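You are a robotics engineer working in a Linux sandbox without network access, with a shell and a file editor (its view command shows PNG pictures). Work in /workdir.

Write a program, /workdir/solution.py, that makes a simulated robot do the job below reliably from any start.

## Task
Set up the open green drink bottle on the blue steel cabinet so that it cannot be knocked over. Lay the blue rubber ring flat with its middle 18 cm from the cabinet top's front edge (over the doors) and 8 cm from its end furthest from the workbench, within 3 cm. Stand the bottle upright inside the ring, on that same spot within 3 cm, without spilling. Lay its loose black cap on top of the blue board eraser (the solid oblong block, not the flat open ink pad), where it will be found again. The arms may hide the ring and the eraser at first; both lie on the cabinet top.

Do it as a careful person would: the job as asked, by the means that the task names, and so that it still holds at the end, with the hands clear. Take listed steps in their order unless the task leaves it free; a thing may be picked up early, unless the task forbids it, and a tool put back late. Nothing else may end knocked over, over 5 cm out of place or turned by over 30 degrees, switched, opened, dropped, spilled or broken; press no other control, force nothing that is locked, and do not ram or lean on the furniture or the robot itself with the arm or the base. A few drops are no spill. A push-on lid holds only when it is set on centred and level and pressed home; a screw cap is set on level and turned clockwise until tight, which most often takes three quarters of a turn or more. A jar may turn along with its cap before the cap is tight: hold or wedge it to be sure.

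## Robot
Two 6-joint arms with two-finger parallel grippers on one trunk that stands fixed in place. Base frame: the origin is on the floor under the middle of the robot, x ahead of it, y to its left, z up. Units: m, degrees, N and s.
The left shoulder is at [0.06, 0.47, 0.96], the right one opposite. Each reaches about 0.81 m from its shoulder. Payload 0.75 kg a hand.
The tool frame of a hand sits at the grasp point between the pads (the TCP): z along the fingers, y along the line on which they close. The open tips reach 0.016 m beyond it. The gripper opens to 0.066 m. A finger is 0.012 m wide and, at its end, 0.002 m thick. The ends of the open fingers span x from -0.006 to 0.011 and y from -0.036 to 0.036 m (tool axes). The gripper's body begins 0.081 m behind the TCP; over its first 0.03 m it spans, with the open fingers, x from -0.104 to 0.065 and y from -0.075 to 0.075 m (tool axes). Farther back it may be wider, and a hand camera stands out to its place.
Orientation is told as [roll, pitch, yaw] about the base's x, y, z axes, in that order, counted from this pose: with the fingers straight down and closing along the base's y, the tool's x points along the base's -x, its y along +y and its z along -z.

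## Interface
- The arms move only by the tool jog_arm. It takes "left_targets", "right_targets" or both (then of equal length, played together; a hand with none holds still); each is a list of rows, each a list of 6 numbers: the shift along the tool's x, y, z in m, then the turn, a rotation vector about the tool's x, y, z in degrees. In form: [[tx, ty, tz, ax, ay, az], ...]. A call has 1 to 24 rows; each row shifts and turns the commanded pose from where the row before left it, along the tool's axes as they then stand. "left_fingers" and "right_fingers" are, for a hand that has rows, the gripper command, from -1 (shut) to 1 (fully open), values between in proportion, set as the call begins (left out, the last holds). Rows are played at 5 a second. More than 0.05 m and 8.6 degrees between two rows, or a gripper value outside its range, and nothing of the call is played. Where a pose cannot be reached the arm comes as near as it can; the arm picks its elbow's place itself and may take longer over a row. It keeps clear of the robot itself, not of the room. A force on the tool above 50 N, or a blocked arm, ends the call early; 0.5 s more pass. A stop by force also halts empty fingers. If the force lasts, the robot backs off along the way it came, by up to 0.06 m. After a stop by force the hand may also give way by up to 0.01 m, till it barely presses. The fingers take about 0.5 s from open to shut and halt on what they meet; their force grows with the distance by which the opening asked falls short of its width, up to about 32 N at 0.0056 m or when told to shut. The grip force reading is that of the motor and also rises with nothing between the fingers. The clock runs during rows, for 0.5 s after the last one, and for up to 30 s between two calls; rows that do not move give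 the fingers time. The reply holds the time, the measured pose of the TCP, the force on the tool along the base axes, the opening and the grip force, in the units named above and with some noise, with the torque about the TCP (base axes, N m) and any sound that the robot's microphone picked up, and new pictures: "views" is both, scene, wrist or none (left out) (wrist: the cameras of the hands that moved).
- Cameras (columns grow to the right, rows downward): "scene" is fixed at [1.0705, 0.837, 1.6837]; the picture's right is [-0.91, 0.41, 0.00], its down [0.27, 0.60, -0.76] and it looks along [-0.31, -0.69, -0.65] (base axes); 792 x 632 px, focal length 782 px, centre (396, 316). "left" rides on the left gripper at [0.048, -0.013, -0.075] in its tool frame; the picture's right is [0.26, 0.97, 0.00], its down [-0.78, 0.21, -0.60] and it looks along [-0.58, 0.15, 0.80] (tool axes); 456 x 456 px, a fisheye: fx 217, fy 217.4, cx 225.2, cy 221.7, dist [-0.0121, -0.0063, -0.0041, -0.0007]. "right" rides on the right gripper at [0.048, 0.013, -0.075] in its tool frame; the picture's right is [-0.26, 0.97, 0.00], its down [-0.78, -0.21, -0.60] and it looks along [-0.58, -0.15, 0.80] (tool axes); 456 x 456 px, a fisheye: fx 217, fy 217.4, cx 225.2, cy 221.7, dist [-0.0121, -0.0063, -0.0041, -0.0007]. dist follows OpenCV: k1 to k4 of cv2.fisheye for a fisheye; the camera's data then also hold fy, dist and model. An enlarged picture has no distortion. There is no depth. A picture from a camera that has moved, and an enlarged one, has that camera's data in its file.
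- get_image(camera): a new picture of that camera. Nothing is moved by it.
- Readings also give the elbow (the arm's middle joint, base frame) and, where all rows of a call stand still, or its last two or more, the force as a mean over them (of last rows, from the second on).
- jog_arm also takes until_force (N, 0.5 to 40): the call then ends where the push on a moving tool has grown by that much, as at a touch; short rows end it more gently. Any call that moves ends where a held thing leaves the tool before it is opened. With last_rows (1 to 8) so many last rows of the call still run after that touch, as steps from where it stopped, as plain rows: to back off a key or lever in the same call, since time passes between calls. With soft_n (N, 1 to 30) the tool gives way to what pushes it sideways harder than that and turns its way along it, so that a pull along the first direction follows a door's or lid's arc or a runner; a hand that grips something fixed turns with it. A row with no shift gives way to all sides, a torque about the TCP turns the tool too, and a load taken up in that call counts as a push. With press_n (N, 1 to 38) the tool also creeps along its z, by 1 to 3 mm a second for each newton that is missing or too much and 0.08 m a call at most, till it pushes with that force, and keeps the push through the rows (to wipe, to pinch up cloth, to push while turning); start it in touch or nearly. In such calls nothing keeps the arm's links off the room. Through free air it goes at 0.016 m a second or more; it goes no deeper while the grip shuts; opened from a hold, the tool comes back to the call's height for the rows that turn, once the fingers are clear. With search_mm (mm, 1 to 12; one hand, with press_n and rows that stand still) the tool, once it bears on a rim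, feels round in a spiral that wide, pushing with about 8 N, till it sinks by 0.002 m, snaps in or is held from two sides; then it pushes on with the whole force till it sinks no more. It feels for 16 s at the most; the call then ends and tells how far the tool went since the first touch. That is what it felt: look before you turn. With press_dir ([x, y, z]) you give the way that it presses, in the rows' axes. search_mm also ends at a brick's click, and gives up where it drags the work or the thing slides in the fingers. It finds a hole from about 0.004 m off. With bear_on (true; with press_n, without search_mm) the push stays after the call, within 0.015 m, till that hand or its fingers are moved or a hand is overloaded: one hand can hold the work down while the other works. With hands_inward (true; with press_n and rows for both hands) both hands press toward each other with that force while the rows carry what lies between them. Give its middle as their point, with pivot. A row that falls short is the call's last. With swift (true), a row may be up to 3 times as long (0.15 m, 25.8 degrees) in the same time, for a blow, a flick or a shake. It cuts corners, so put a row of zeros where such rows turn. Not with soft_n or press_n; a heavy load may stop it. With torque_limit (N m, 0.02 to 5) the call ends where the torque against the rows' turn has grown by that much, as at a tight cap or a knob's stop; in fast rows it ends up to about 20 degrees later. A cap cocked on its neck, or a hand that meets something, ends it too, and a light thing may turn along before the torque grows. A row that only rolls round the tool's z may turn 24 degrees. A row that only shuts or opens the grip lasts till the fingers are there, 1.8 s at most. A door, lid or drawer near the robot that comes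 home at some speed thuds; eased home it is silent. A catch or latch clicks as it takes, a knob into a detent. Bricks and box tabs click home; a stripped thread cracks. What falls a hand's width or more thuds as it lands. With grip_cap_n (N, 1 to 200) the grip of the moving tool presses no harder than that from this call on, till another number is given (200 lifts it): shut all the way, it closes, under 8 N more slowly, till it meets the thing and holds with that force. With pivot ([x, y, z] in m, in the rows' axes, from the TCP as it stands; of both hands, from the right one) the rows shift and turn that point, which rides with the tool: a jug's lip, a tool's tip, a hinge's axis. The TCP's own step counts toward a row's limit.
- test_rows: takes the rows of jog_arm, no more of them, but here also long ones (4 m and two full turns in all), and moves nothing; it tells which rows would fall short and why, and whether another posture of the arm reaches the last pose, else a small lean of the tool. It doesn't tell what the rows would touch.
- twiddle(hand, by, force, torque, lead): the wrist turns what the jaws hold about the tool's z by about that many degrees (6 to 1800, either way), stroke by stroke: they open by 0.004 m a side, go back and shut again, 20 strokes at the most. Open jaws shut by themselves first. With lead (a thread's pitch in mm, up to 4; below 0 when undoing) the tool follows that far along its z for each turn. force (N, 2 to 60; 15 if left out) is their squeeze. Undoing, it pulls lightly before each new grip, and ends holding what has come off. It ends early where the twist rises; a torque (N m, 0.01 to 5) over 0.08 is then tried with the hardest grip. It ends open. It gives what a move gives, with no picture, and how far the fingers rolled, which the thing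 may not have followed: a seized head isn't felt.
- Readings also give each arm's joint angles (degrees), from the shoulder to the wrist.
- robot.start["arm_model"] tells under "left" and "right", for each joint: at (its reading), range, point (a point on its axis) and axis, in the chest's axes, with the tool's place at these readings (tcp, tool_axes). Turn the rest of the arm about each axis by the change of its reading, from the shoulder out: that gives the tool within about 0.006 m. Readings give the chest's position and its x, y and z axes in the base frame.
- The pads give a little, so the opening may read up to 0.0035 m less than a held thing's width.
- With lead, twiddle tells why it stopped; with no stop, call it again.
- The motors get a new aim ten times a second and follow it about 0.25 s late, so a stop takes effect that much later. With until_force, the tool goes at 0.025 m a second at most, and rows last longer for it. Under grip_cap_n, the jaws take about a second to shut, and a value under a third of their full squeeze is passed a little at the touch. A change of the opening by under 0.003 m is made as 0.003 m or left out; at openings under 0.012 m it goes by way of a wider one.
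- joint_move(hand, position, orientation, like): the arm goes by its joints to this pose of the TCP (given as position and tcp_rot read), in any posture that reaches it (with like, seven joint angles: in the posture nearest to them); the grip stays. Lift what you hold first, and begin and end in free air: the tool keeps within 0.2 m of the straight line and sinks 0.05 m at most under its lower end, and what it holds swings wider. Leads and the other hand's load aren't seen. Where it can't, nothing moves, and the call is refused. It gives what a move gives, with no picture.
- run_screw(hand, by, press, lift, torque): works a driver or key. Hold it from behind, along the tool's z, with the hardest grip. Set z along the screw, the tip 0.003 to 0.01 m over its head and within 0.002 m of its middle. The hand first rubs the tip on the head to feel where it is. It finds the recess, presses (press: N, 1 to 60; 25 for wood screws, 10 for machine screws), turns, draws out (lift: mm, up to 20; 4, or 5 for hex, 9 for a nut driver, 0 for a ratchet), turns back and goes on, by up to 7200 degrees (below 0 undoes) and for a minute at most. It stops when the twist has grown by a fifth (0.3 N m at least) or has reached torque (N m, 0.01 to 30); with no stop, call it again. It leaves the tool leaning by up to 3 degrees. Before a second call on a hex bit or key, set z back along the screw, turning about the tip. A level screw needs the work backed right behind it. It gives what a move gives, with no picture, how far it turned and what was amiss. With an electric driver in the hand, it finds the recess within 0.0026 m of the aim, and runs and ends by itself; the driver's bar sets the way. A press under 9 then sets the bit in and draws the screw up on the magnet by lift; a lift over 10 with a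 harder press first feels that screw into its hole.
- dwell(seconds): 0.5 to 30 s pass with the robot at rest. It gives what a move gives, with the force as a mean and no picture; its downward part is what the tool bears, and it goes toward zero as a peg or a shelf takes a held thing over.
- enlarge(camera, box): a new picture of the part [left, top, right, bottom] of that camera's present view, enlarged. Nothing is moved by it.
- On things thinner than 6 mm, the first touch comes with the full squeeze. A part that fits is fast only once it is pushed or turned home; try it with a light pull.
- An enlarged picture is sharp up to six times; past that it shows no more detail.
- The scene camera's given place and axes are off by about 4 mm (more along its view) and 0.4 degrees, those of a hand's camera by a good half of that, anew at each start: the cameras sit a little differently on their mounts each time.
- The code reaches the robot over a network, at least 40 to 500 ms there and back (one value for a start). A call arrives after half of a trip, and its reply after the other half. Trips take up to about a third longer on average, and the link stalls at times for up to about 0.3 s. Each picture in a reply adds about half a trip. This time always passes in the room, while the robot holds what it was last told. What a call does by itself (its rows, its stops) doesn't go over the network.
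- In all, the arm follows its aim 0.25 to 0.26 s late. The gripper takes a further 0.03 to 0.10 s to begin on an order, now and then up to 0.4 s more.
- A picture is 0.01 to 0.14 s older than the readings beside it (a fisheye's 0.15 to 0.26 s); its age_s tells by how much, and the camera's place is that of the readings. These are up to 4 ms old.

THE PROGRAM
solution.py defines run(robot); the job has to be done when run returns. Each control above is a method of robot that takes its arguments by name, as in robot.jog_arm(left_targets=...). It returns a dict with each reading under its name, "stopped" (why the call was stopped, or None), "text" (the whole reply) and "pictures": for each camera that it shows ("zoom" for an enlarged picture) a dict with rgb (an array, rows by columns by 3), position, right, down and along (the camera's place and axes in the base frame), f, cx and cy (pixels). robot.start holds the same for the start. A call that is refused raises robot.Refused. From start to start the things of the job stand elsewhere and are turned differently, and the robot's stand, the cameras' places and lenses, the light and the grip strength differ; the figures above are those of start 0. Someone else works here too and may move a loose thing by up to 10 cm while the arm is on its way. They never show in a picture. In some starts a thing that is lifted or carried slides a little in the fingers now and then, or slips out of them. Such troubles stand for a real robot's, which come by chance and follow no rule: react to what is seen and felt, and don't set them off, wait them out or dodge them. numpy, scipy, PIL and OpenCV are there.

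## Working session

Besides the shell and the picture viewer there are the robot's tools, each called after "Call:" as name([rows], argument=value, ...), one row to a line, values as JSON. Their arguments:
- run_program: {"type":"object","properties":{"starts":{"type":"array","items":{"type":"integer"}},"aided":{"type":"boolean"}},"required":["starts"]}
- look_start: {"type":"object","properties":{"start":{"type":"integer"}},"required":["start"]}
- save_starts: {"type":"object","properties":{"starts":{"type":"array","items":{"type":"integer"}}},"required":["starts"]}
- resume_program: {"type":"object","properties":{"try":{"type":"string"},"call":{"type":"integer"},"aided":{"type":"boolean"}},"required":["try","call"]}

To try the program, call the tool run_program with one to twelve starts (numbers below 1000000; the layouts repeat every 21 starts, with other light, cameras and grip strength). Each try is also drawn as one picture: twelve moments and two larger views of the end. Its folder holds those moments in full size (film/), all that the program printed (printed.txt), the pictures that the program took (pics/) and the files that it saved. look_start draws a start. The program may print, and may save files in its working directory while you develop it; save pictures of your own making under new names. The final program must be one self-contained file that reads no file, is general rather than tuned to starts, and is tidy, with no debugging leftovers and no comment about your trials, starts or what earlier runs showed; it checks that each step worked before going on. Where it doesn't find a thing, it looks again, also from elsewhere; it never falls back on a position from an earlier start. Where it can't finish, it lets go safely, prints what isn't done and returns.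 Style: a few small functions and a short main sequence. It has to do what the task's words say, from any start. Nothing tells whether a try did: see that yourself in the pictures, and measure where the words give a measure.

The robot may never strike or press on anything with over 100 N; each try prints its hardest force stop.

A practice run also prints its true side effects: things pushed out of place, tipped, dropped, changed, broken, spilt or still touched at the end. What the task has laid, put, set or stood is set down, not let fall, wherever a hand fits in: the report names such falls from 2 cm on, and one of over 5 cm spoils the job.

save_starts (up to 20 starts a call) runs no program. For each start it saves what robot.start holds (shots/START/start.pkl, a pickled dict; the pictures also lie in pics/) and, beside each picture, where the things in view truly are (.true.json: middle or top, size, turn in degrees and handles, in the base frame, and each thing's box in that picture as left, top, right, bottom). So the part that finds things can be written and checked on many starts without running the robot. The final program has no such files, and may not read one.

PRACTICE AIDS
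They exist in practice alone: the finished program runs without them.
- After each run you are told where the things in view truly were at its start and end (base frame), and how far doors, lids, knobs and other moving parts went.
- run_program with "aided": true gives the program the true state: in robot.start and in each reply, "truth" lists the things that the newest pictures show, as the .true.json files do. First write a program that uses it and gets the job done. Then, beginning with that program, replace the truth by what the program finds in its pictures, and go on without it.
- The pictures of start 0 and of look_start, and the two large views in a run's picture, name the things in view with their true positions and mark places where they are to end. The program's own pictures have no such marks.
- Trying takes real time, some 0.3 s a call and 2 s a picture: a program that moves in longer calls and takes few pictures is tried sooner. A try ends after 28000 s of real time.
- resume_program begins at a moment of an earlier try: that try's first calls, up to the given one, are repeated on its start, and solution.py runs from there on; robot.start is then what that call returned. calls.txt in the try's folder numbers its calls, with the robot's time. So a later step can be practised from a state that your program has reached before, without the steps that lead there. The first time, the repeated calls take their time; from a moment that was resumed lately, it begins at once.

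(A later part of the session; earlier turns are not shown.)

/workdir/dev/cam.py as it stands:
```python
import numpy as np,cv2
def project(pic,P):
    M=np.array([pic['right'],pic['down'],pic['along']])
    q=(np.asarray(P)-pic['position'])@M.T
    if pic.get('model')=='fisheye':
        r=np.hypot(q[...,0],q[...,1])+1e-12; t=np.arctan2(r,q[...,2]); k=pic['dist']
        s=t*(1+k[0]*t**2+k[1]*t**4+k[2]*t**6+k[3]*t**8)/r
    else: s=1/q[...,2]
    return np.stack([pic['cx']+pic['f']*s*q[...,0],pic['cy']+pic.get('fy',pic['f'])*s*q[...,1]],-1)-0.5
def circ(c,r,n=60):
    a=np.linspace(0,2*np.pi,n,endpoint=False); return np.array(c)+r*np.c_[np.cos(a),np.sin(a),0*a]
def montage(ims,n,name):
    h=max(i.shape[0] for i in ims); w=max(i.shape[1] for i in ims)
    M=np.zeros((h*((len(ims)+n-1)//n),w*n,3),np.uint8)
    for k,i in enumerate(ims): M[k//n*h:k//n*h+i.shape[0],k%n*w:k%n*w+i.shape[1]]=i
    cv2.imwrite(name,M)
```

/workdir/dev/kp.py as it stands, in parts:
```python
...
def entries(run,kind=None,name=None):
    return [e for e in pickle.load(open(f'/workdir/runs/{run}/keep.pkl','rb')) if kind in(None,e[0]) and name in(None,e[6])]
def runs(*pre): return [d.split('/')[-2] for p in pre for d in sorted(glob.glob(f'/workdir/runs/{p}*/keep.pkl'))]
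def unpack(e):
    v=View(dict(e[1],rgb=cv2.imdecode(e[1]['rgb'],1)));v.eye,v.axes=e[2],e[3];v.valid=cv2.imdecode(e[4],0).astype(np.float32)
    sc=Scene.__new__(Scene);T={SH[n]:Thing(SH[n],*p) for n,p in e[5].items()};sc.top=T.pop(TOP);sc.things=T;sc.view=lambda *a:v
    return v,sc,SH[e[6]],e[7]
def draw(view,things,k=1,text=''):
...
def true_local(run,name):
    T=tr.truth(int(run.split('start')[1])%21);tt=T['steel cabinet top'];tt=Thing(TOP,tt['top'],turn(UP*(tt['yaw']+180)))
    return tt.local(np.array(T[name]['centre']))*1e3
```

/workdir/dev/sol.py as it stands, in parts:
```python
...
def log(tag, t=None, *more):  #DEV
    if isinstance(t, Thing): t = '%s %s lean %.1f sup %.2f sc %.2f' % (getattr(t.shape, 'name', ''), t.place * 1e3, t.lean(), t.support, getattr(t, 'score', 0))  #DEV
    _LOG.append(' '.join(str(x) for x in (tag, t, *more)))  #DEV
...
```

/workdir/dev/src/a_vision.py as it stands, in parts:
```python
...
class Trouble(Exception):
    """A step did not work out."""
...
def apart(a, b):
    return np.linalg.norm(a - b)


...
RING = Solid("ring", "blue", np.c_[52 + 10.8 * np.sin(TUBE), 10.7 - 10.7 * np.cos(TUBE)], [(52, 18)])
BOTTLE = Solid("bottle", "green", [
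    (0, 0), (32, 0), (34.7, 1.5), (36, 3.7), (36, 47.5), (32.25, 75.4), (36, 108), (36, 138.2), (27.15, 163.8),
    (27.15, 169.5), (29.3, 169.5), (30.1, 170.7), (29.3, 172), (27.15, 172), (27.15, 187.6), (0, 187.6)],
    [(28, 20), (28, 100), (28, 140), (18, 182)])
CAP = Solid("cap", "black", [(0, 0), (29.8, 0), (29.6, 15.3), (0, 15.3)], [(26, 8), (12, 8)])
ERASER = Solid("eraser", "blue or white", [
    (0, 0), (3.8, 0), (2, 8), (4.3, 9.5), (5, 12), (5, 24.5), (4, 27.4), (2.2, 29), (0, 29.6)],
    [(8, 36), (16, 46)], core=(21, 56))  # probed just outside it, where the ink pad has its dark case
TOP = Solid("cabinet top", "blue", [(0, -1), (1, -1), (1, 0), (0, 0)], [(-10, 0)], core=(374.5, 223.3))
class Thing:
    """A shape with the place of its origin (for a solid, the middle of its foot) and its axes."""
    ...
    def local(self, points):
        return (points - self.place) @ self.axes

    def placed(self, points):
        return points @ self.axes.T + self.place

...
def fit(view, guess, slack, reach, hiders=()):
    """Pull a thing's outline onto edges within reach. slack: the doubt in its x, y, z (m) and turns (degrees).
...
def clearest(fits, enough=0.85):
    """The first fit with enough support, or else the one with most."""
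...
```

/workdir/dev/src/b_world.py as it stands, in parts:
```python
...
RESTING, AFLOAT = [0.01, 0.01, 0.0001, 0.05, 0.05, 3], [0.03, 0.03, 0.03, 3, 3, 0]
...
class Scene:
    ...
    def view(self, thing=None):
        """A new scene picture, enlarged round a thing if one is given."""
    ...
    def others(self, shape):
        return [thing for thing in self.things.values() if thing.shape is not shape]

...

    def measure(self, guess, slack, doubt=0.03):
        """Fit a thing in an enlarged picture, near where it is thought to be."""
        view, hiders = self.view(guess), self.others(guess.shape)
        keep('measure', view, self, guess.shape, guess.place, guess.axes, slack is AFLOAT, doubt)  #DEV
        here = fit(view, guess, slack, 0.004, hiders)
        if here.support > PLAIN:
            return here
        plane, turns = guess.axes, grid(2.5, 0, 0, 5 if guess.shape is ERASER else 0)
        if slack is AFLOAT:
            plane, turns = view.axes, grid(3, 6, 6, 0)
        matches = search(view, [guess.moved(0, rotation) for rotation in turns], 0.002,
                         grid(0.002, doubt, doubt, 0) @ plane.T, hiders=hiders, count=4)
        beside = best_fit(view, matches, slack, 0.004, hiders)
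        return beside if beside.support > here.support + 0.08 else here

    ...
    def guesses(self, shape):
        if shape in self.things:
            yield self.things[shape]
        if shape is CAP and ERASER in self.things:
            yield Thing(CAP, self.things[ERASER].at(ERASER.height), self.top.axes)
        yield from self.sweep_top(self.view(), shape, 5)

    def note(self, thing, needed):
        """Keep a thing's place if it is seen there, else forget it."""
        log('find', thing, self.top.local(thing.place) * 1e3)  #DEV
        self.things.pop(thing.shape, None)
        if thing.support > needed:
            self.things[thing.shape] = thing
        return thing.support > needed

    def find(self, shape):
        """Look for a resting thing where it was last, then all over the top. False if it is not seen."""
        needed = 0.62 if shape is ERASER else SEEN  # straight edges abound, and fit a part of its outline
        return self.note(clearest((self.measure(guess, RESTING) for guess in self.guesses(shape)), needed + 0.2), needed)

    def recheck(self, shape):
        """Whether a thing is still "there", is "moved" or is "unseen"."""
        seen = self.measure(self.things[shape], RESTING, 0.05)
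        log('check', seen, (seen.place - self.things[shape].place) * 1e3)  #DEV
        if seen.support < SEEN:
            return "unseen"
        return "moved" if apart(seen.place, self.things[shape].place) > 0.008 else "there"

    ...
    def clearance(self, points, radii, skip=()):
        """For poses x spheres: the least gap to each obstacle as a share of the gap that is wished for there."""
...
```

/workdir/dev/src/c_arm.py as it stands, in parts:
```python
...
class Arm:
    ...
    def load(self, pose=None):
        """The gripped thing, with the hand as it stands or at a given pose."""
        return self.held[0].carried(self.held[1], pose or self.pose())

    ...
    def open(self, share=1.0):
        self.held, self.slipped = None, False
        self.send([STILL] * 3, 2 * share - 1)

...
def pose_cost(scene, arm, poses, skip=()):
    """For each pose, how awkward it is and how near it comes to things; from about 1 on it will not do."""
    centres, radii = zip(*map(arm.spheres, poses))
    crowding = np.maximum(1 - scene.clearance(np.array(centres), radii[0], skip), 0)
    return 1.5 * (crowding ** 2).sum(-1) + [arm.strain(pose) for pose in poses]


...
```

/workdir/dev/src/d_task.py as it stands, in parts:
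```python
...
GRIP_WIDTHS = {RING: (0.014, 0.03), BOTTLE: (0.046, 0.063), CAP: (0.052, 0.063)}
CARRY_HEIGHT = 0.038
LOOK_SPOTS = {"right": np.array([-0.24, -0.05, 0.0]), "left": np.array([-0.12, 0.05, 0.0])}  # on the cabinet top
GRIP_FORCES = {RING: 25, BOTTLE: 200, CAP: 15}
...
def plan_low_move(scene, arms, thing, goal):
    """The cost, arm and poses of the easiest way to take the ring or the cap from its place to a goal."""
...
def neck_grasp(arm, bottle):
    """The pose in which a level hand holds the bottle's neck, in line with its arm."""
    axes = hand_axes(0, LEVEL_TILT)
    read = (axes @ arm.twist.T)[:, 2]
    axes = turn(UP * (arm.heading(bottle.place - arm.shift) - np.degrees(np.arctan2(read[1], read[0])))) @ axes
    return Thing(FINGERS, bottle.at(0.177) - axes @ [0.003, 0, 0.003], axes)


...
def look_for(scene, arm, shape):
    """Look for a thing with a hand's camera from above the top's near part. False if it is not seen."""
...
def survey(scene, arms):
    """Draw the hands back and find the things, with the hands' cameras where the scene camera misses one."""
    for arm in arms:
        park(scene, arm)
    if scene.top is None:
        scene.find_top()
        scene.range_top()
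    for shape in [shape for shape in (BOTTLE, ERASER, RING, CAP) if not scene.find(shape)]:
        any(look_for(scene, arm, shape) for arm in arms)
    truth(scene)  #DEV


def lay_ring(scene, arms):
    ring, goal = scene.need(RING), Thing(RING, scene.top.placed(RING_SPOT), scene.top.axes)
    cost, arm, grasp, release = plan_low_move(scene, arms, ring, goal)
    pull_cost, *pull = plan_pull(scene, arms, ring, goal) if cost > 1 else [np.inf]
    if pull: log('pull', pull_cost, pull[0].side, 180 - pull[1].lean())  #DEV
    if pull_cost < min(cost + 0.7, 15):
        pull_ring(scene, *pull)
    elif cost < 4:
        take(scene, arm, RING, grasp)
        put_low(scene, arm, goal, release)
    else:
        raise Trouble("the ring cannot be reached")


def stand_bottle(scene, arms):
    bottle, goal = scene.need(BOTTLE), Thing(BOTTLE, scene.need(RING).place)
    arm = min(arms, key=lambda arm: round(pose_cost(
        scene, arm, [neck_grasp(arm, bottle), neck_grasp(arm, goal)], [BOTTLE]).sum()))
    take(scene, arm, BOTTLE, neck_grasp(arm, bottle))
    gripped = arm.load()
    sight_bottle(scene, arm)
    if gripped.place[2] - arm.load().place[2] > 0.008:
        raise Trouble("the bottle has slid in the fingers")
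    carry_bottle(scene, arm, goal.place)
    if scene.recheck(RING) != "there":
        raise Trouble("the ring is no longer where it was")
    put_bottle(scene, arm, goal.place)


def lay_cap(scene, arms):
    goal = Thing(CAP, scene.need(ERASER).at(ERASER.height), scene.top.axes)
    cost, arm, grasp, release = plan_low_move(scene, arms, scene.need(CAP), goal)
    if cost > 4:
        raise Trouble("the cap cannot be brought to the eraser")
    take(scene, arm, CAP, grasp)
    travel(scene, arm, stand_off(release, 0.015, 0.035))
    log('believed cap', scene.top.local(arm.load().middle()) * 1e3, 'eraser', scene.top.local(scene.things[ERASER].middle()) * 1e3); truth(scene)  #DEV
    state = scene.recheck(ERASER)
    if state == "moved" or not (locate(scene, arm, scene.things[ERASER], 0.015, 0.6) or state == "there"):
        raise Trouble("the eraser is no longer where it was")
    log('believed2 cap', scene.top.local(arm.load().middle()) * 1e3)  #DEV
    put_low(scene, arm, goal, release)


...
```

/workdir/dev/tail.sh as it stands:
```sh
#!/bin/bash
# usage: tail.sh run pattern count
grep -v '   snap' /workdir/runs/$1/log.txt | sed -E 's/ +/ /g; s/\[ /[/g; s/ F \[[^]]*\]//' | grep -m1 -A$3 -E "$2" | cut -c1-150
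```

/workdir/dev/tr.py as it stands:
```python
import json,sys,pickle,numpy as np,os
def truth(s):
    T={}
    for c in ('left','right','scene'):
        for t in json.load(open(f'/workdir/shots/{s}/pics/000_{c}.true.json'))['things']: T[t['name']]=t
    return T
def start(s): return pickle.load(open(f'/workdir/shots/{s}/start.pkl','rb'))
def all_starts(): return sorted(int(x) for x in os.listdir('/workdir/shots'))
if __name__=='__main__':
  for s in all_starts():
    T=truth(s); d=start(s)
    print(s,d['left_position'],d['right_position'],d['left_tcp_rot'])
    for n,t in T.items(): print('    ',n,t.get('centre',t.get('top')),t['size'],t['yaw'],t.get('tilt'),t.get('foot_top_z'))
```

```bash
cd /workdir/dev && python3 - <<'EOF'
p='src/b_world.py';s=open(p).read()
s=s.replace('''    def measure(self, guess, slack, doubt=0.03):''','''    def measure(self, guess, slack, doubt=0.03, carried=()):''')
s=s.replace('''        view, hiders = self.view(guess), self.others(guess.shape)
''','''        view, hiders = self.view(guess), [*self.others(guess.shape), *carried]
''')
s=s.replace('''    def recheck(self, shape):
        """Whether a thing is still "there", is "moved" or is "unseen"."""
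        seen = self.measure(self.things[shape], RESTING, 0.05)''','''    def recheck(self, shape, carried=()):
        """Whether a thing is still "there", is "moved" or is "unseen"; carried things may hide a part of it."""
        seen = self.measure(self.things[shape], RESTING, 0.05, carried)''')
s=s.replace('''        return self.note(clearest((self.measure(guess, RESTING) for guess in self.guesses(shape)), needed + 0.2), needed)''','''        fits = (self.measure(guess, RESTING) for guess in self.guesses(shape))
        return self.note(clearest(fits, needed + 0.2), needed)''')
open(p,'w').write(s)
p='src/d_task.py';s=open(p).read()
s=s.replace('scene.recheck(RING) != "there"','scene.recheck(RING, [arm.load()]) != "there"').replace('scene.recheck(ERASER)','scene.recheck(ERASER, [arm.load()])')
s=s.replace('''    arm = min(arms, key=lambda arm: round(pose_cost(
        scene, arm, [neck_grasp(arm, bottle), neck_grasp(arm, goal)], [BOTTLE]).sum()))
''','''    costs = [round(pose_cost(scene, arm, [neck_grasp(arm, end) for end in (bottle, goal)], [BOTTLE]).sum())
             for arm in arms]
    log('bcost', [pose_cost(scene, arm, [neck_grasp(arm, end) for end in (bottle, goal)], [BOTTLE]) for arm in arms])  #DEV
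    if min(costs) > COST_LIMIT:
        raise Trouble("the bottle cannot be brought to the ring")
    arm = arms[np.argmin(costs)]
''')
s=s.replace("elif cost < 4:","elif cost < COST_LIMIT:").replace("    if cost > 4:","    if cost > COST_LIMIT:")
s=s.replace("CARRY_HEIGHT = 0.038\n","CARRY_HEIGHT = 0.038  # of the bottle's foot\nCOST_LIMIT = 4  # a move whose poses cost more than this is not tried\n")
s=s.replace('''    cost, arm, grasp, release = plan_low_move(scene, arms, ring, goal)
''','''    if scene.clearance(goal.placed(RING.probes)[None], 0.008, (RING, TOP)).min() < 0:
        raise Trouble("the ring's spot is not free")
    cost, arm, grasp, release = plan_low_move(scene, arms, ring, goal)
''')
s=s.replace('''        any(look_for(scene, arm, shape) for arm in arms)
''','''        if not any(look_for(scene, arm, shape) for arm in arms) and shape is BOTTLE:
            raise Trouble("the bottle is not to be seen, so the hands keep off the cabinet")
''')
open(p,'w').write(s)
EOF
python3 build.py; cat r2.py
```

```text
1129 lines
from r1 import *
def one(s):
    rng=np.random.default_rng(s);sc,arms=world(s);arms=arms[::-1];r=sc.things[RING];o=[];goal=Thing(RING,sc.top.placed(RING_SPOT))
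    while len(o)<6:
        a=rng.uniform(0,7);q=r.moved(np.array([np.cos(a),np.sin(a),0])*rng.uniform(.05,.1));l=sc.top.local(q.place)
        if abs(l[0])>.37-.05 or abs(l[1])>.22-.065 or min(t.distance(q.at(.01)[None])[0] for t in sc.others(RING))<.065: continue
        sc.things[RING]=q;t0=time.time();c,arm,g,rel=plan_low_move(sc,arms,q,goal)
        t='%d %s d%.3f %s cost %.2f strain %.2f tilt %.0f %.1fs'%(s,l[:2]*1e3,apart(q.place,arm.shoulder),arm.side[0],c,arm.strain(g),180-g.lean(),time.time()-t0)
        if arm.strain(g)>.3:
            c2,a2,h,e=plan_pull(sc,arms,q,goal);t+=' | pull %s %.2f strain %.2f tilt %.0f by %s'%(a2.side[0],c2,a2.strain(h),180-h.lean(),(e.place-h.place)@sc.top.axes*1e3)
        o.append((c,t))
    return o
if __name__=='__main__':
    R=sorted(sum(Pool(2).map(one,list(range(20))+[22,33,34,40]),[]))[::-1]
    for r in R[:45]:print(r[1])
```

Call:
run_program(starts=[22,33,35,36,37,38,39,42,43,44,45,46], aided=true)

```text
start 22: the program ran to its end; ended at 203 s after 143 calls; force stops 0; side effects: none; picture: runs/018_start22/film.png
truly, at the start (base frame, m): ball ring middle [0.652, -0.019, 0.905], turned 142.0 degrees; steel cabinet top top [0.768, 0.271, 0.894], turned -128.0 degrees; drink bottle middle [0.428, 0.119, 0.988], turned 119.0 degrees; lid middle [0.495, 0.218, 0.902], turned 142.0 degrees; board eraser middle [0.691, 0.183, 0.909], turned -45.0 degrees
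truly, at the end (base frame, m): ball ring middle [0.561, 0.07, 0.905], turned 156.0 degrees; steel cabinet top top [0.768, 0.271, 0.894], turned -128.0 degrees; drink bottle middle [0.562, 0.07, 0.988], turned 108.0 degrees; lid middle [0.694, 0.182, 0.932], turned 133.0 degrees; board eraser middle [0.692, 0.182, 0.909], turned -45.0 degrees
Done.

start 33: the program ran to its end; ended at 186 s after 142 calls; force stops 0; side effects: none; picture: runs/018_start33/film.png
truly, at the start (base frame, m): ball ring middle [0.677, -0.033, 0.914], turned -135.0 degrees; steel cabinet top top [0.784, 0.232, 0.903], turned -132.0 degrees; drink bottle middle [0.429, 0.099, 0.997], turned 143.0 degrees; lid middle [0.509, 0.196, 0.911], turned 138.0 degrees; board eraser middle [0.721, 0.135, 0.918], turned -16.0 degrees
truly, at the end (base frame, m): ball ring middle [0.566, 0.042, 0.914], turned -113.0 degrees; steel cabinet top top [0.784, 0.232, 0.903], turned -132.0 degrees; drink bottle middle [0.565, 0.043, 0.997], turned 131.0 degrees; lid middle [0.723, 0.136, 0.941], turned 158.0 degrees; board eraser middle [0.721, 0.135, 0.918], turned -16.0 degrees
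Done.

start 35: the program ran to its end; ended at 227 s after 144 calls; force stops 0; side effects: none; picture: runs/018_start35/film.png
truly, at the start (base frame, m): ball ring middle [0.66, -0.113, 0.918], turned 137.0 degrees; steel cabinet top top [0.801, 0.166, 0.908], turned -133.0 degrees; drink bottle middle [0.48, 0.056, 1.002], turned 138.0 degrees; lid middle [0.524, 0.137, 0.916], turned 137.0 degrees; board eraser middle [0.697, 0.136, 0.923], turned -101.0 degrees
truly, at the end (base frame, m): ball ring middle [0.574, -0.022, 0.918], turned 148.0 degrees; steel cabinet top top [0.801, 0.166, 0.908], turned -133.0 degrees; drink bottle middle [0.576, -0.021, 1.002], turned 128.0 degrees; lid middle [0.702, 0.134, 0.946], turned 134.0 degrees; board eraser middle [0.699, 0.134, 0.923], turned -101.0 degrees
Done.

start 36: the program ran to its end; ended at 231 s after 194 calls; force stops 0; side effects: none; picture: runs/018_start36/film.png
truly, at the start (base frame, m): ball ring middle [0.632, -0.086, 0.903], turned -50.0 degrees; steel cabinet top top [0.748, 0.205, 0.893], turned -130.0 degrees; drink bottle middle [0.394, 0.053, 0.987], turned -44.0 degrees; lid middle [0.474, 0.159, 0.901], turned 140.0 degrees; board eraser middle [0.639, 0.109, 0.908], turned -13.0 degrees
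truly, at the end (base frame, m): ball ring middle [0.535, 0.012, 0.903], turned -25.0 degrees; steel cabinet top top [0.748, 0.205, 0.893], turned -130.0 degrees; drink bottle middle [0.536, 0.014, 0.987], turned -56.0 degrees; lid middle [0.64, 0.106, 0.931], turned 136.0 degrees; board eraser middle [0.639, 0.109, 0.908], turned -13.0 degrees
Trouble: the eraser is no longer where it was
Done.

start 37: the program ran to its end; ended at 177 s after 144 calls; force stops 0; side effects: none; picture: runs/018_start37/film.png
truly, at the start (base frame, m): ball ring middle [0.593, -0.026, 0.903], turned 46.0 degrees; steel cabinet top top [0.739, 0.25, 0.893], turned -131.0 degrees; drink bottle middle [0.394, 0.142, 0.986], turned -55.0 degrees; lid middle [0.463, 0.212, 0.9], turned 139.0 degrees; board eraser middle [0.686, 0.148, 0.907], turned 144.0 degrees
truly, at the end (base frame, m): ball ring middle [0.52, 0.059, 0.903], turned 61.0 degrees; steel cabinet top top [0.739, 0.25, 0.893], turned -131.0 degrees; drink bottle middle [0.521, 0.06, 0.986], turned -68.0 degrees; lid middle [0.689, 0.147, 0.93], turned 129.0 degrees; board eraser middle [0.688, 0.147, 0.907], turned 144.0 degrees
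Done.

start 38: the program ran to its end; ended at 199 s after 158 calls; force stops 0; side effects: none; picture: runs/018_start38/film.png
truly, at the start (base frame, m): ball ring middle [0.628, -0.063, 0.914], turned 134.0 degrees; steel cabinet top top [0.792, 0.19, 0.903], turned -136.0 degrees; drink bottle middle [0.425, 0.088, 0.997], turned -45.0 degrees; lid middle [0.514, 0.176, 0.911], turned 134.0 degrees; board eraser middle [0.646, 0.202, 0.918], turned 160.0 degrees
truly, at the end (base frame, m): ball ring middle [0.558, 0.019, 0.914], turned 144.0 degrees; steel cabinet top top [0.792, 0.19, 0.903], turned -136.0 degrees; drink bottle middle [0.557, 0.02, 0.997], turned -60.0 degrees; lid middle [0.647, 0.201, 0.941], turned 142.0 degrees; board eraser middle [0.646, 0.202, 0.918], turned 160.0 degrees
Done.

start 39: the program ran to its end; ended at 162 s after 141 calls; force stops 0; side effects: none; picture: runs/018_start39/film.png
truly, at the start (base frame, m): ball ring middle [0.577, -0.127, 0.917], turned -42.0 degrees; steel cabinet top top [0.741, 0.16, 0.906], turned -134.0 degrees; drink bottle middle [0.411, 0.064, 1.0], turned 48.0 degrees; lid middle [0.464, 0.136, 0.914], turned 136.0 degrees; board eraser middle [0.622, 0.124, 0.921], turned 148.0 degrees
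truly, at the end (base frame, m): ball ring middle [0.515, -0.018, 0.917], turned -30.0 degrees; steel cabinet top top [0.741, 0.16, 0.906], turned -134.0 degrees; drink bottle middle [0.516, -0.016, 1.0], turned 37.0 degrees; lid middle [0.624, 0.12, 0.944], turned 144.0 degrees; board eraser middle [0.623, 0.124, 0.921], turned 148.0 degrees
Done.

start 42: the program ran to its end; ended at 220 s after 153 calls; force stops 0; side effects: none; picture: runs/018_start42/film.png
truly, at the start (base frame, m): ball ring middle [0.627, -0.137, 0.91], turned 139.0 degrees; steel cabinet top top [0.778, 0.151, 0.9], turned -136.0 degrees; drink bottle middle [0.414, 0.055, 0.994], turned -119.0 degrees; lid middle [0.501, 0.138, 0.908], turned 134.0 degrees; board eraser middle [0.671, 0.085, 0.915], turned -31.0 degrees
truly, at the end (base frame, m): ball ring middle [0.548, -0.018, 0.91], turned -174.0 degrees; steel cabinet top top [0.778, 0.151, 0.9], turned -136.0 degrees; drink bottle middle [0.548, -0.017, 0.994], turned -133.0 degrees; lid middle [0.67, 0.086, 0.938], turned 153.0 degrees; board eraser middle [0.671, 0.085, 0.915], turned -31.0 degrees
Trouble: the ring is no longer where it was
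Done.

start 43: the program ran to its end; ended at 202 s after 144 calls; force stops 0; side effects: none; picture: runs/018_start43/film.png
truly, at the start (base frame, m): ball ring middle [0.652, -0.019, 0.905], turned 142.0 degrees; steel cabinet top top [0.768, 0.271, 0.894], turned -128.0 degrees; drink bottle middle [0.428, 0.119, 0.988], turned 119.0 degrees; lid middle [0.495, 0.218, 0.902], turned 142.0 degrees; board eraser middle [0.691, 0.183, 0.909], turned -45.0 degrees
truly, at the end (base frame, m): ball ring middle [0.56, 0.068, 0.905], turned 163.0 degrees; steel cabinet top top [0.768, 0.271, 0.894], turned -128.0 degrees; drink bottle middle [0.561, 0.069, 0.988], turned 108.0 degrees; lid middle [0.695, 0.183, 0.932], turned 148.0 degrees; board eraser middle [0.691, 0.183, 0.909], turned -45.0 degrees
Done.

start 44: the program ran to its end; ended at 156 s after 142 calls; force stops 0; side effects: none; picture: runs/018_start44/film.png
truly, at the start (base frame, m): ball ring middle [0.634, -0.192, 0.911], turned 131.0 degrees; steel cabinet top top [0.802, 0.072, 0.9], turned -139.0 degrees; drink bottle middle [0.458, 0.003, 0.994], turned -85.0 degrees; lid middle [0.525, 0.071, 0.908], turned 131.0 degrees; board eraser middle [0.65, 0.108, 0.915], turned 128.0 degrees
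truly, at the end (base frame, m): ball ring middle [0.566, -0.09, 0.911], turned 149.0 degrees; steel cabinet top top [0.802, 0.072, 0.9], turned -139.0 degrees; drink bottle middle [0.568, -0.087, 0.994], turned -98.0 degrees; lid middle [0.655, 0.106, 0.938], turned 141.0 degrees; board eraser middle [0.652, 0.107, 0.915], turned 128.0 degrees
Done.

start 45: the program ran to its end; ended at 194 s after 143 calls; force stops 0; side effects: none; picture: runs/018_start45/film.png
truly, at the start (base frame, m): ball ring middle [0.626, -0.149, 0.914], turned -37.0 degrees; steel cabinet top top [0.781, 0.108, 0.903], turned -137.0 degrees; drink bottle middle [0.409, 0.015, 0.997], turned 153.0 degrees; lid middle [0.503, 0.098, 0.911], turned 133.0 degrees; board eraser middle [0.67, 0.032, 0.918], turned -1.0 degrees
truly, at the end (base frame, m): ball ring middle [0.541, -0.057, 0.914], turned -22.0 degrees; steel cabinet top top [0.781, 0.108, 0.903], turned -137.0 degrees; drink bottle middle [0.541, -0.054, 0.997], turned 140.0 degrees; lid middle [0.672, 0.033, 0.941], turned 147.0 degrees; board eraser middle [0.671, 0.031, 0.918], turned -1.0 degrees
truly, parts that move: right steel cabinet door turns from 0 (shut) to 105 (open) degrees: 0 at the start, 0 to 0 on the way, 0 at the end
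Done.

start 46: the program ran to its end; ended at 225 s after 144 calls; force stops 0; side effects: none; picture: runs/018_start46/film.png
truly, at the start (base frame, m): ball ring middle [0.645, -0.146, 0.907], turned 136.0 degrees; steel cabinet top top [0.796, 0.093, 0.896], turned -139.0 degrees; drink bottle middle [0.429, 0.012, 0.99], turned -167.0 degrees; lid middle [0.518, 0.092, 0.904], turned 131.0 degrees; board eraser middle [0.691, 0.047, 0.911], turned 72.0 degrees
truly, at the end (base frame, m): ball ring middle [0.551, -0.066, 0.907], turned 151.0 degrees; steel cabinet top top [0.796, 0.093, 0.896], turned -139.0 degrees; drink bottle middle [0.551, -0.065, 0.99], turned -179.0 degrees; lid middle [0.691, 0.048, 0.934], turned 122.0 degrees; board eraser middle [0.691, 0.047, 0.911], turned 72.0 degrees
Done.
```

```bash
cd /workdir/dev && python3 rep.py 018; ./tail.sh 018_start36 "believed cap" 6; for f in /workdir/runs/018*/log.txt; do grep -v -E '^  ' $f | grep -A1 '^held' | grep '^check ring' | sed -E 's/.*sup ([0-9.]+).*/\1/'; done | sort | tr '\n' ' '; echo;  grep -h '^check eraser' /workdir/runs/018*/log.txt | sed -E 's/.*sup ([0-9.]+).*/\1/' | tr '\n' ' '; echo; grep -h bcost /workdir/runs/018*/log.txt | sed 's/array//g; s/bcost//' | tr -d ' ' | tr '\n' ' '; echo; grep '^find' /workdir/runs/018_start38/log.txt | head -14 | sed -E 's/ +/ /g'; grep -A5 -m1 'believed cap' /workdir/runs/018_start36/log.txt | grep snap
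```

```text
22 | B80 C84 E93 G64 R65 b83 c78 e99 h77 r64 | plan r0.16 l0.01 | worst 0.08 | sh 15 tw 3.1 | lean 1.1 | err r4 b5 c2 e1 | slid -1 | tr 0
33 | B80 C86 E82 G69 R78 b87 c85 e98 h78 r69 | plan r0.23 l0.29 | worst 0.45 | sh 28 tw 7.0 | lean 0.9 | err r6 b5 c2 e0 | slid -1 | tr 0
35 | B73 C81 E89 G66 R74 b85 c76 e99 h78 r62 | plan r0.01 l0.11 | worst 0.31 | sh 16 tw 3.1 | lean 1.0 | err r3 b3 c3 e3 | slid -0 | tr 0
36 | B84 C83 E88 G72 R80 b94 c89 e74 h87 r70 | plan r0.01 l0.02 l0.02 | worst 0.02 | sh 22 tw 4.8 | lean 0.8 | err r5 b7 c3 e0 | slid -0 | tr 1
37 | B77 C82 E81 G75 R83 b87 c85 e94 h82 r74 | plan r0.00 l0.01 | worst 0.02 | sh 20 tw 3.2 | lean 1.2 | err r2 b4 c1 e2 | slid -1 | tr 0
38 | B79 C79 E89 G75 R85 b91 c85 e81 h88 r69 | plan r0.00 l0.00 | worst 0.05 | sh 20 tw 6.9 | lean 0.8 | err r3 b3 c2 e0 | slid -5 | tr 0
39 | B77 C85 E78 G74 R84 b89 c84 e84 h85 r73 | plan r0.00 l0.00 | worst 0.07 | sh 14 tw 6.0 | lean 0.8 | err r5 b7 c4 e1 | slid -1 | tr 0
42 | B75 C79 E77 G59 R36 b92 c85 e94 h87 r82 | plan r0.04 r0.09 l0.05 | worst 0.44 | sh 15 tw 1.8 | lean 0.7 | err r7 b8 c1 e0 | slid -0 | tr 1
43 | B76 C83 E92 G68 R75 b87 c74 e94 h81 r57 | plan r0.05 l0.00 | worst 0.28 | sh 17 tw 3.4 | lean 0.8 | err r2 b4 c4 e0 | slid -1 | tr 0
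44 | B78 C85 E97 G77 R79 b91 c80 e98 h87 r81 | plan r0.01 l0.00 | worst 0.02 | sh 18 tw 6.2 | lean 0.6 | err r9 b11 c3 e2 | slid -1 | tr 0
45 | B80 C76 E86 G71 R84 b85 c87 e95 h87 r80 | plan r0.00 l0.52 | worst 0.05 | sh 14 tw 3.1 | lean 0.5 | err r4 b7 c2 e1 | slid -2 | tr 0
46 | B76 C81 E86 G72 R77 b91 c85 e89 h81 r77 | plan r0.00 l3.34 | worst 0.84 | sh 23 tw 3.0 | lean 1.2 | err r1 b2 c1 e0 | slid -0 | tr 0
believed cap [-143.4 37.4 69.9] eraser [-145. 21.8 14.8]
 truth ring [-284.8 39.1 10. ] t0 ttle [-282.6 39.6 94. ] t0 lid [-140.2 36.4 69. ] t1 aser [-143.6 21.8 15. ] t0
check eraser [636.1 114.3 888.9] lean 0.1 sup 0.78 sc 0.27 [2. 10.4 0. ]
TROUBLE the eraser is no longer where it was
travel left [-141.8 38.5 82. ] [-141.8 38.5 82. ] [-210.4 182.7 41.7] [-210.4 182.7 41.7] worst 0.00
 . 159.2 l n16 miss [2. 1.6 1.6] at [476.2 166.1 934.4] q [36 14 0 105 5 23 -4] gap 58.5 
 . 160.6 l n4 miss [1.1 0.6 2.4] at [475.3 165.1 921.2] q [36 15 0 106 5 20 -4] gap 58.5 
0.66 0.69 0.72 0.74 0.75 0.75 0.76 0.76 0.77 0.79 0.79 0.84 
1.00 0.88 0.94 0.78 0.78 0.94 0.92 0.88 0.95 1.00 0.99 0.88 0.86 
[([0.,0.]),([0.,0.])] [([0.,0.]),([0.,0.])] [([0.,0.]),([0.,0.])] [([0.,0.]),([0.,0.])] [([0.,0.]),([0.,0.])] [([0.,0.]),([0.,0.])] [([0.,0.]),([0.,0.])] [([0.,0.]),([0.,0.])] [([0.,0.]),([0.,0.])] [([0.,0.]),([0.,0.])] [([0.,0.]),([0.,0.])] [([0.,0.]),([0.,0.])] 
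find bottle [416.2 80.4 902.1] lean 0.3 sup 0.91 sc 0.63 [-336.3 178.7 -0. ]
find bottle [415.8 79.6 902.1] lean 0.5 sup 0.95 sc 0.63 [-337.1 178.5 -0. ]
find eraser [638.1 193.4 902.1] lean 0.3 sup 0.81 sc 0.58 [-97.2 109.1 -0. ]
find ring [617.4 -72.6 903.1] lean 0.3 sup 0.75 sc 0.65 [-294.4 -70.6 0. ]
find cap [506.3 168.1 901.9] lean 0.3 sup 0.85 sc 0.71 [-210.5 181. 0. ]
find bottle [415.8 79.6 902.1] lean 0.5 sup 0.97 sc 0.63 [-337.1 178.5 -0. ]
find eraser [638.1 193.4 902.1] lean 0.3 sup 0.82 sc 0.58 [-97.2 109.2 -0. ]
find ring [547.9 10.6 902.6] lean 0.3 sup 0.74 sc 0.00 [-288.1 37.7 -0. ]
find cap [506.4 168.1 901.9] lean 0.3 sup 0.87 sc 0.71 [-210.5 180.9 -0. ]
find bottle [547.9 10.4 902.6] lean 0.3 sup 0.95 sc 0.00 [-288.2 37.5 0. ]
find eraser [638.1 193.4 902.1] lean 0.3 sup 0.83 sc 0.58 [-97.2 109.2 -0. ]
find ring [547.9 10.7 902.6] lean 0.3 sup 0.70 sc 0.00 [-288. 37.7 -0. ]
find cap [506.4 168.1 901.9] lean 0.3 sup 0.86 sc 0.71 [-210.5 180.9 -0. ]
find bottle [547.9 10.4 902.6] lean 0.2 sup 0.95 sc 0.00 [-288.2 37.6 0. ]
```

```bash
cd /workdir/dev && cat r1.py; ./tail.sh 018_start46 "^plan cap" 60 | grep -v -E 'check|locate|mount' | cut -c1-130; grep -m1 '^plan cap' /workdir/runs/016_start25/log.txt
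```

```text
from kp import *
from t2 import Fake
def world(s):
    d=tr.start(s);T=tr.truth(s);R=Fake(d);sc=Scene(R);tt=T['steel cabinet top'];sc.top=Thing(TOP,tt['top'],turn(UP*(tt['yaw']+180)))
    for n,S in (('ball ring',RING),('lid',CAP),('board eraser',ERASER),('drink bottle',BOTTLE)):
        if n not in T: T[n]=next(tr.truth(k)[n] for k in range(s%21,84,21) if n in tr.truth(k))
        sc.things[S]=Thing(S,[*T[n]['centre'][:2],tt['top'][2]],turn(UP*T[n]['yaw']))
    return sc,[Arm(R,'left'),Arm(R,'right')]
if __name__=='__main__':
    rng=np.random.default_rng(0);D=[]
    for s in range(20):
        sc,arms=world(s);r=sc.things[RING];o=[]
        while len(o)<300:
            a=rng.uniform(0,7);q=r.moved(np.array([np.cos(a),np.sin(a),0])*rng.uniform(.04,.1));l=sc.top.local(q.place)
            if abs(l[0])>.37-.06 or abs(l[1])>.22-.06 or min(t.distance(q.at(.01)[None])[0] for t in sc.others(RING))<.065: continue
            o.append(min(np.linalg.norm(level(q.place-a.shoulder)) for a in arms))
        D+=o;print(s,*[sc.top.local(t.place)[:2]*1e3 for t in sc.things.values()],'%.3f'%np.linalg.norm(level(r.place-arms[1].shoulder)),np.percentile(o,[50,90,100])*1e3)
    D=np.array(D);print([(x,round((D>x).mean(),3)) for x in(.75,.76,.77,.78,.8,.82,.83,.84,.85)])
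plan cap left 3.34 [57. 15.1 0.2] [57. 0. 285.9]
travel left [-388.1 499.2 262.8] [-388.1 499.2 262.8] [-233.3 229.9 78.9] [-233.3 229.9 78.9] worst 0.00
 . 167.9 l n21 miss [-2.2 -0.9 -4.4] at [478.7 100.7 967.2] q [48 17 0 104 -75 20 87] gap 66.1 
 . 169.2 l n2 miss [-2.1 -0.9 -4.4] at [478.8 100.7 967.2] q [48 17 0 104 -75 20 87] gap 66.1 
 . 170.6 l n3 miss [0.5 0.5 -2.9] at [481.4 102.1 968.7] q [48 17 0 104 -76 20 88] gap 66.1 
 shift [9.8 -15.6 -2.7] twist [0.7 -0.7 2.8]
 . 175.4 l n5 miss [-0.9 -0.7 2.1] at [482.2 105.8 952.6] q [48 18 0 105 -84 20 98] gap 66.1 
 . 177.1 l n4 miss [-0.5 -0.2 1.5] at [484.2 110.7 933.7] q [47 20 0 106 -90 19 106] gap 66.1 
 shift [9.3 -16.7 -3.1] twist [0.5 -0.4 2.8]
 . 181.6 l n4 miss [-0.1 1.2 -1.1] at [495. 107.4 926.2] q [46 22 0 104 -92 18 107] gap 66.1 
 . 183.1 l n3 miss [-0.3 0.5 0.1] at [505.8 102.3 921.1] q [46 24 0 102 -92 18 106] gap 66.1 
 . 184.5 l n3 miss [0.5 -0.3 0.6] at [517.5 97. 915.2] q [45 27 0 99 -91 18 106] gap 66.1 
at grasp [-0.8 -0.1 0.2]
 truth ring [-289.2 40.7 11. ] t0 ttle [-288.6 41.5 94. ] t0 lid [-210.5 181.6 8. ] t0 aser [-109.4 34.2 15. ] t0
 . 188.9 l n6 miss [0.7 -0.4 0.9] at [518. 96.7 915.9] q [45 27 0 99 -91 17 106] gap 58.3 
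gap 0.0583
 . 190.7 l n5 miss [0.6 -0.6 -1.7] at [518.6 96.1 930.2] q [45 25 0 98 -84 17 98] gap 58.3 
travel left [-212.7 182.6 34. ] [-212.7 182.6 34. ] [-114.8 52.1 83.2] [-114.8 52.1 83.2] worst 0.05
 . 195.1 l n17 miss [0.5 -0.8 -4.1] at [678.3 61.7 976.7] q [33 53 0 39 0 32 2] gap 58.3 
believed cap [-113.8 47.4 67. ] eraser [-109.8 32.9 14.8]
 truth ring [-289.2 40.7 11. ] t0 ttle [-288.6 41.5 94. ] t0 lid [-109.9 50.4 71. ] t0 aser [-109.4 34.2 15. ] t0
 shift [11.3 -14. 0.2] twist [0. -0.9 2.7]
believed2 cap [-110.5 48. 70.3]
travel left [-111.7 51.9 82.3] [-111.7 51.9 82.3] [-110.9 36.5 71.3] [-110.9 36.5 71.3] worst 0.84
 . 200.2 l n5 miss [0.9 1.2 -4.6] at [690.1 51.9 961.2] q [33 61 0 25 1 38 2] gap 58.3 
 . 201.8 l n4 miss [0.8 1.9 -3.6] at [690. 52.6 948.2] q [33 61 0 28 1 35 2] gap 58.3 
 . 203.3 l n3 miss [2. 1.2 6.9] at [691.2 51.9 958.7] q [33 61 0 27 0 36 2] gap 58.3 
 . 204.8 l n3 miss [0.6 0.7 -2.7] at [689.8 51.4 949.1] q [34 61 0 28 0 35 2] gap 58.3 
 . 207.0 l n7 miss [0.4 -0.1 5.9] at [689.6 50.6 944.7] q [34 60 0 31 0 32 2] gap 58.3 
 truth ring [-289.2 40.7 11. ] t0 ttle [-288.6 41.5 94. ] t0 lid [-108.8 34.9 38. ] t1 aser [-109.4 34.2 15. ] t0
 . 210.3 l n3 miss [-0.9 -0.2 4.6] at [688.3 50.5 943.4] q [34 60 0 31 1 33 2] gap 66.1 
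 . 213.4 l n11 miss [-1.8 -0.1 -3.2] at [653.4 72.9 985.2] q [34 44 0 53 1 27 2] gap 66.1 
travel left [-123.1 76.6 91.1] [-123.1 76.6 91.1] [-388.4 486.4 270.2] [-388.4 486.4 270.2] worst 0.00
 . 219.0 l n24 miss [22.3 -8.9 -7. ] at [204.8 198.4 1152.9] q [62 -16 0 90 0 94 -2] gap 66.1 
 . 220.6 l n3 miss [1.6 -2.4 2. ] at [184.1 204.9 1161.9] q [65 -16 0 88 0 98 0] gap 66.1 
 . 221.6 l n0 miss [0.7 -1.2 -2.8] at [183.2 206.1 1157.1] q [65 -16 0 89 0 98 0] gap 66.1 
find bottle [564.7 -79.8 894.1] lean 0.5 sup 0.93 sc 0.00 [-290. 38.8 0. ]
find eraser [704.8 33.7 894.7] lean 0.5 sup 0.90 sc 0.67 [-109.8 32.1 -0. ]
find ring [564.8 -79.6 894. ] lean 0.5 sup 0.77 sc 0.00 [-289.8 38.9 -0. ]
find cap [704.5 34.6 924.3] lean 0.5 sup 0.85 sc 0.00 [-109.4 32.6 29.6]
 truth ring [-289.2 40.7 11. ] t0 ttle [-288.6 41.5 94. ] t0 lid [-108.8 34.9 38. ] t0 aser [-109.4 34.2 15. ] t0
plan cap left 0.74 [ 57.  -15.1   0.2] [57.  -0.  26.4]
```

```bash
cd /workdir/dev && cat > e2.py <<'EOF'
from kp import *
E=entries(sys.argv[1],'measure','eraser');ims=[]
for i in map(int,sys.argv[2:]):
    v,sc,shape,(p,ax,af,doubt)=unpack(E[i]);g=Thing(shape,p,ax)
    t=sc.measure(g,RESTING,doubt);h=fit(v,g,RESTING,.004,sc.others(shape))
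    ims+=[draw(v,[x],.7,'%.2f %s'%(x.support,sc.top.local(x.place)*1e3)) for x in (h,t)]
montage(ims[::2]+ims[1::2],len(ims)//2,'a.png')
EOF
python3 e2.py 018_start36 2 3 5
```

```text
(no output)
```

View /workdir/dev/a.png

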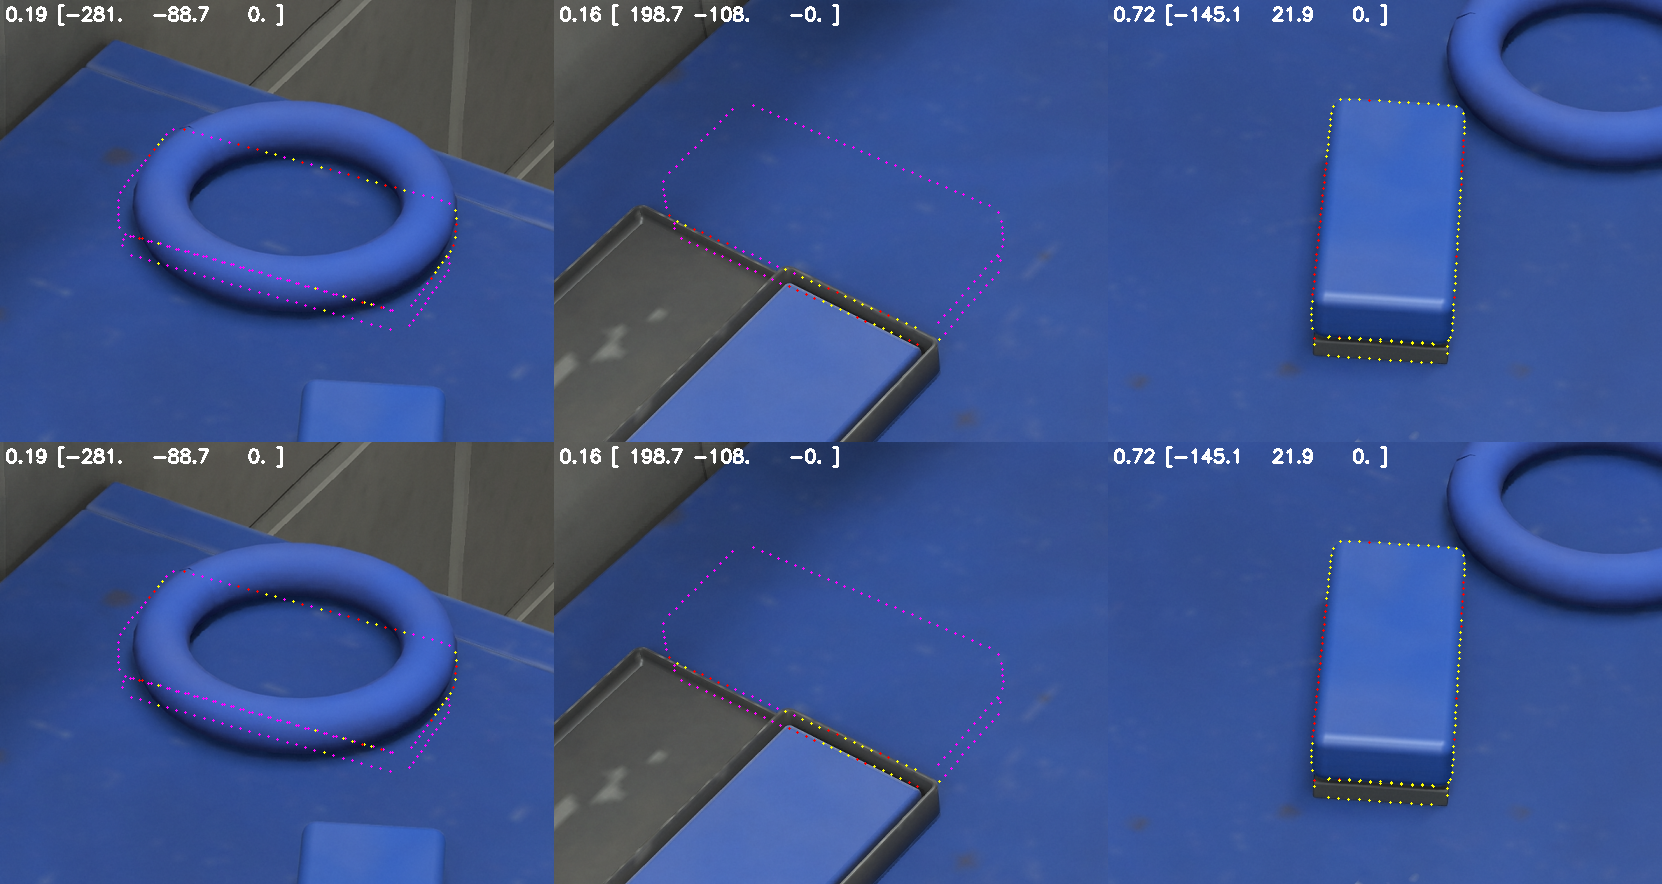

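```bash
cd /workdir/dev && python3 - <<'EOF'
import glob,re,numpy as np
np.set_printoptions(precision=0,suppress=True)
for f in sorted(glob.glob('/workdir/runs/017*/log.txt')):
    D={}
    for l in open(f):
        w=l.split()
        if w and w[0]=='locate':k=(w[1],w[2])
        if w and w[0]=='shift':D.setdefault(k,[]).append(np.array(re.findall(r'-?\d+\.?\d*(?:e[-+]\d+)?',l),float))
    print(f[-10:-8],' | '.join('%s %s %s'%(k[0][0],k[1][:3],np.median(v,0)) for k,v in sorted(D.items())).replace('.','').replace('  ',' '))
EOF
cat > h5.py <<'EOF'
from c3 import *
import inspect
src=inspect.getsource(sol.fit)
def job(a):
    run,i=a;e=entries(run,'measure')[i];o=[]
    for r in ('0.0008','0.0013','0.002'):
        exec(src.replace('0.0008',r),sol.__dict__)
        v,sc,shape,(p,ax,af,doubt)=unpack(e)
        t=sc.measure(Thing(shape,p,ax),RESTING,doubt);o.append((t.support,sc.top.local(t.place)*1e3))
    NM={'ring':'ball ring','cap':'lid','eraser':'board eraser'};l=o[0][1]
    c=[true_local(run,NM[shape.name])[:2]]+([[-290,40]] if shape is RING else [true_local(run,'board eraser')[:2]] if shape is CAP and l[2]>10 else [])
    return run,shape.name,min(np.linalg.norm(l[:2]-x) for x in c)<15,[x[0] for x in o],[apart(x[1],l) for x in o]
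if __name__=='__main__':
    J=[]
    for r in runs('013','016','017','018'):
        seen=set()
        for i,e in enumerate(entries(r,'measure')):
            k=(e[6],tuple(np.round(e[7][0]/.05)))
            if k not in seen and e[7][3]==.03:seen.add(k);J.append((r,i))
    O=Pool(2).map(job,J,1);np.set_printoptions(precision=2)
    for g in sorted({o[1:3] for o in O}):
        S=np.sort([o[3] for o in O if o[1:3]==g],0);print(g,len(S),'moved',np.max([o[4] for o in O if o[1:3]==g],0));print((S[:8] if g[1] else S[::-1][:12]).T)
EOF
time python3 h5.py
```

```text
15 l cab [-1 5 -8 -1 -1 2] | l cap [ 0  6 -10 -0 -1  2] | l era [-0 4 -9 -1 -1 2] | r bot [ 17  4 -22 -1  2  0] | r cab [ 4  2 -19 -1  3  0] | r rin [ 6  0 -18  0  3  0]
34 l cab [-5 0 -6 -1 2 5] | r bot [-34 21 -1  3 -1 -10] | r cab [ -7  3 -1  3 -1 -10] | r rin [-11 10  1  2 -2 -11]
40 l cab [ 1 -2 2 0 -1 2] | l cap [ 3 -2 -2 -0 -0 2] | l era [ 2 -6 2 -0 -1 2] | r bot [-11  7 -2  1 -0 -7] | r cab [ 3 -4 -2 1 -0 -6] | r rin [ 1 -0 1 1 -1 -7]
58 l cab [ 3 -1 -6 0 2 -1] | l cap [ 9 7 -4 -3 2 -1] | l era [10 3 -5 1 3 -0] | r bot [ 2 -8 1 -1 -1 -1] | r cab [ 1 -5 2 -1 -0 -1] | r rin [ 2 -4 1 -0 -0 -1]
('cap', np.False_) 28 moved [ 0.   32.53 48.19]
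[[0.31 0.27 0.26 0.26 0.25 0.25 0.25 0.25 0.25 0.25 0.24 0.22]
 [0.38 0.38 0.36 0.34 0.34 0.33 0.33 0.32 0.32 0.31 0.3  0.3 ]
 [0.44 0.41 0.41 0.4  0.39 0.38 0.37 0.37 0.36 0.36 0.35 0.35]]
('cap', np.True_) 55 moved [ 0.   18.88 19.07]
[[0.09 0.11 0.11 0.11 0.11 0.12 0.12 0.14]
 [0.15 0.15 0.16 0.16 0.17 0.2  0.24 0.24]
 [0.18 0.19 0.19 0.2  0.22 0.22 0.25 0.32]]
('eraser', np.False_) 27 moved [ 0.   12.5  30.45]
[[0.93 0.53 0.5  0.49 0.44 0.44 0.41 0.4  0.38 0.38 0.37 0.36]
 [0.99 0.78 0.74 0.55 0.49 0.49 0.49 0.47 0.44 0.42 0.42 0.42]
 [0.99 0.8  0.77 0.72 0.59 0.57 0.54 0.49 0.48 0.47 0.44 0.43]]
('eraser', np.True_) 36 moved [0.   0.19 0.43]
[[0.78 0.81 0.85 0.89 0.9  0.91 0.91 0.92]
 [0.82 0.82 0.91 0.94 0.94 0.95 0.96 0.96]
 [0.93 0.93 0.94 0.96 0.96 0.97 0.97 0.99]]
('ring', np.False_) 23 moved [ 0.   29.67 29.85]
[[0.86 0.86 0.78 0.77 0.75 0.68 0.64 0.63 0.63 0.6  0.18 0.16]
 [0.98 0.95 0.95 0.94 0.92 0.91 0.91 0.9  0.87 0.86 0.26 0.18]
 [1.   0.99 0.99 0.99 0.99 0.98 0.98 0.95 0.94 0.92 0.29 0.21]]
('ring', np.True_) 79 moved [0.   0.17 0.38]
[[0.47 0.51 0.53 0.54 0.56 0.57 0.57 0.58]
 [0.64 0.78 0.8  0.81 0.81 0.81 0.81 0.81]
 [0.77 0.79 0.89 0.9  0.9  0.91 0.91 0.91]]
real	1m38.493s
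user	3m9.403s
sys	0m3.776s
```

```bash
cd /workdir/dev && cat > h6.py <<'EOF'
from h5 import *
if __name__=='__main__':
    J=[]
    for r in runs('013','016','017','018'):
        seen=set()
        for i,e in enumerate(entries(r,'measure')):
            k=(e[6],tuple(np.round(e[7][0]/.05)))
            if k not in seen and e[7][3]==.03 and e[6]=='eraser':seen.add(k);J.append((r,i))
    O=Pool(2).map(job,J,1);ims=[]
    for o,(r,i) in sorted([x for x in zip(O,J) if not x[0][2]],key=lambda x:-x[0][3][2])[:6]:
        exec(src.replace('0.0008','0.002'),sol.__dict__)
        v,sc,shape,(p,ax,af,doubt)=unpack(entries(r,'measure')[i]);t=sc.measure(Thing(shape,p,ax),RESTING,doubt)
        ims.append(draw(v,[t],.6,'%s %.2f %s'%(r[-2:],t.support,sc.top.local(t.place)*1e3)))
    montage(ims,3,'a.png')
EOF
python3 h6.py
```

```text
(no output)
```

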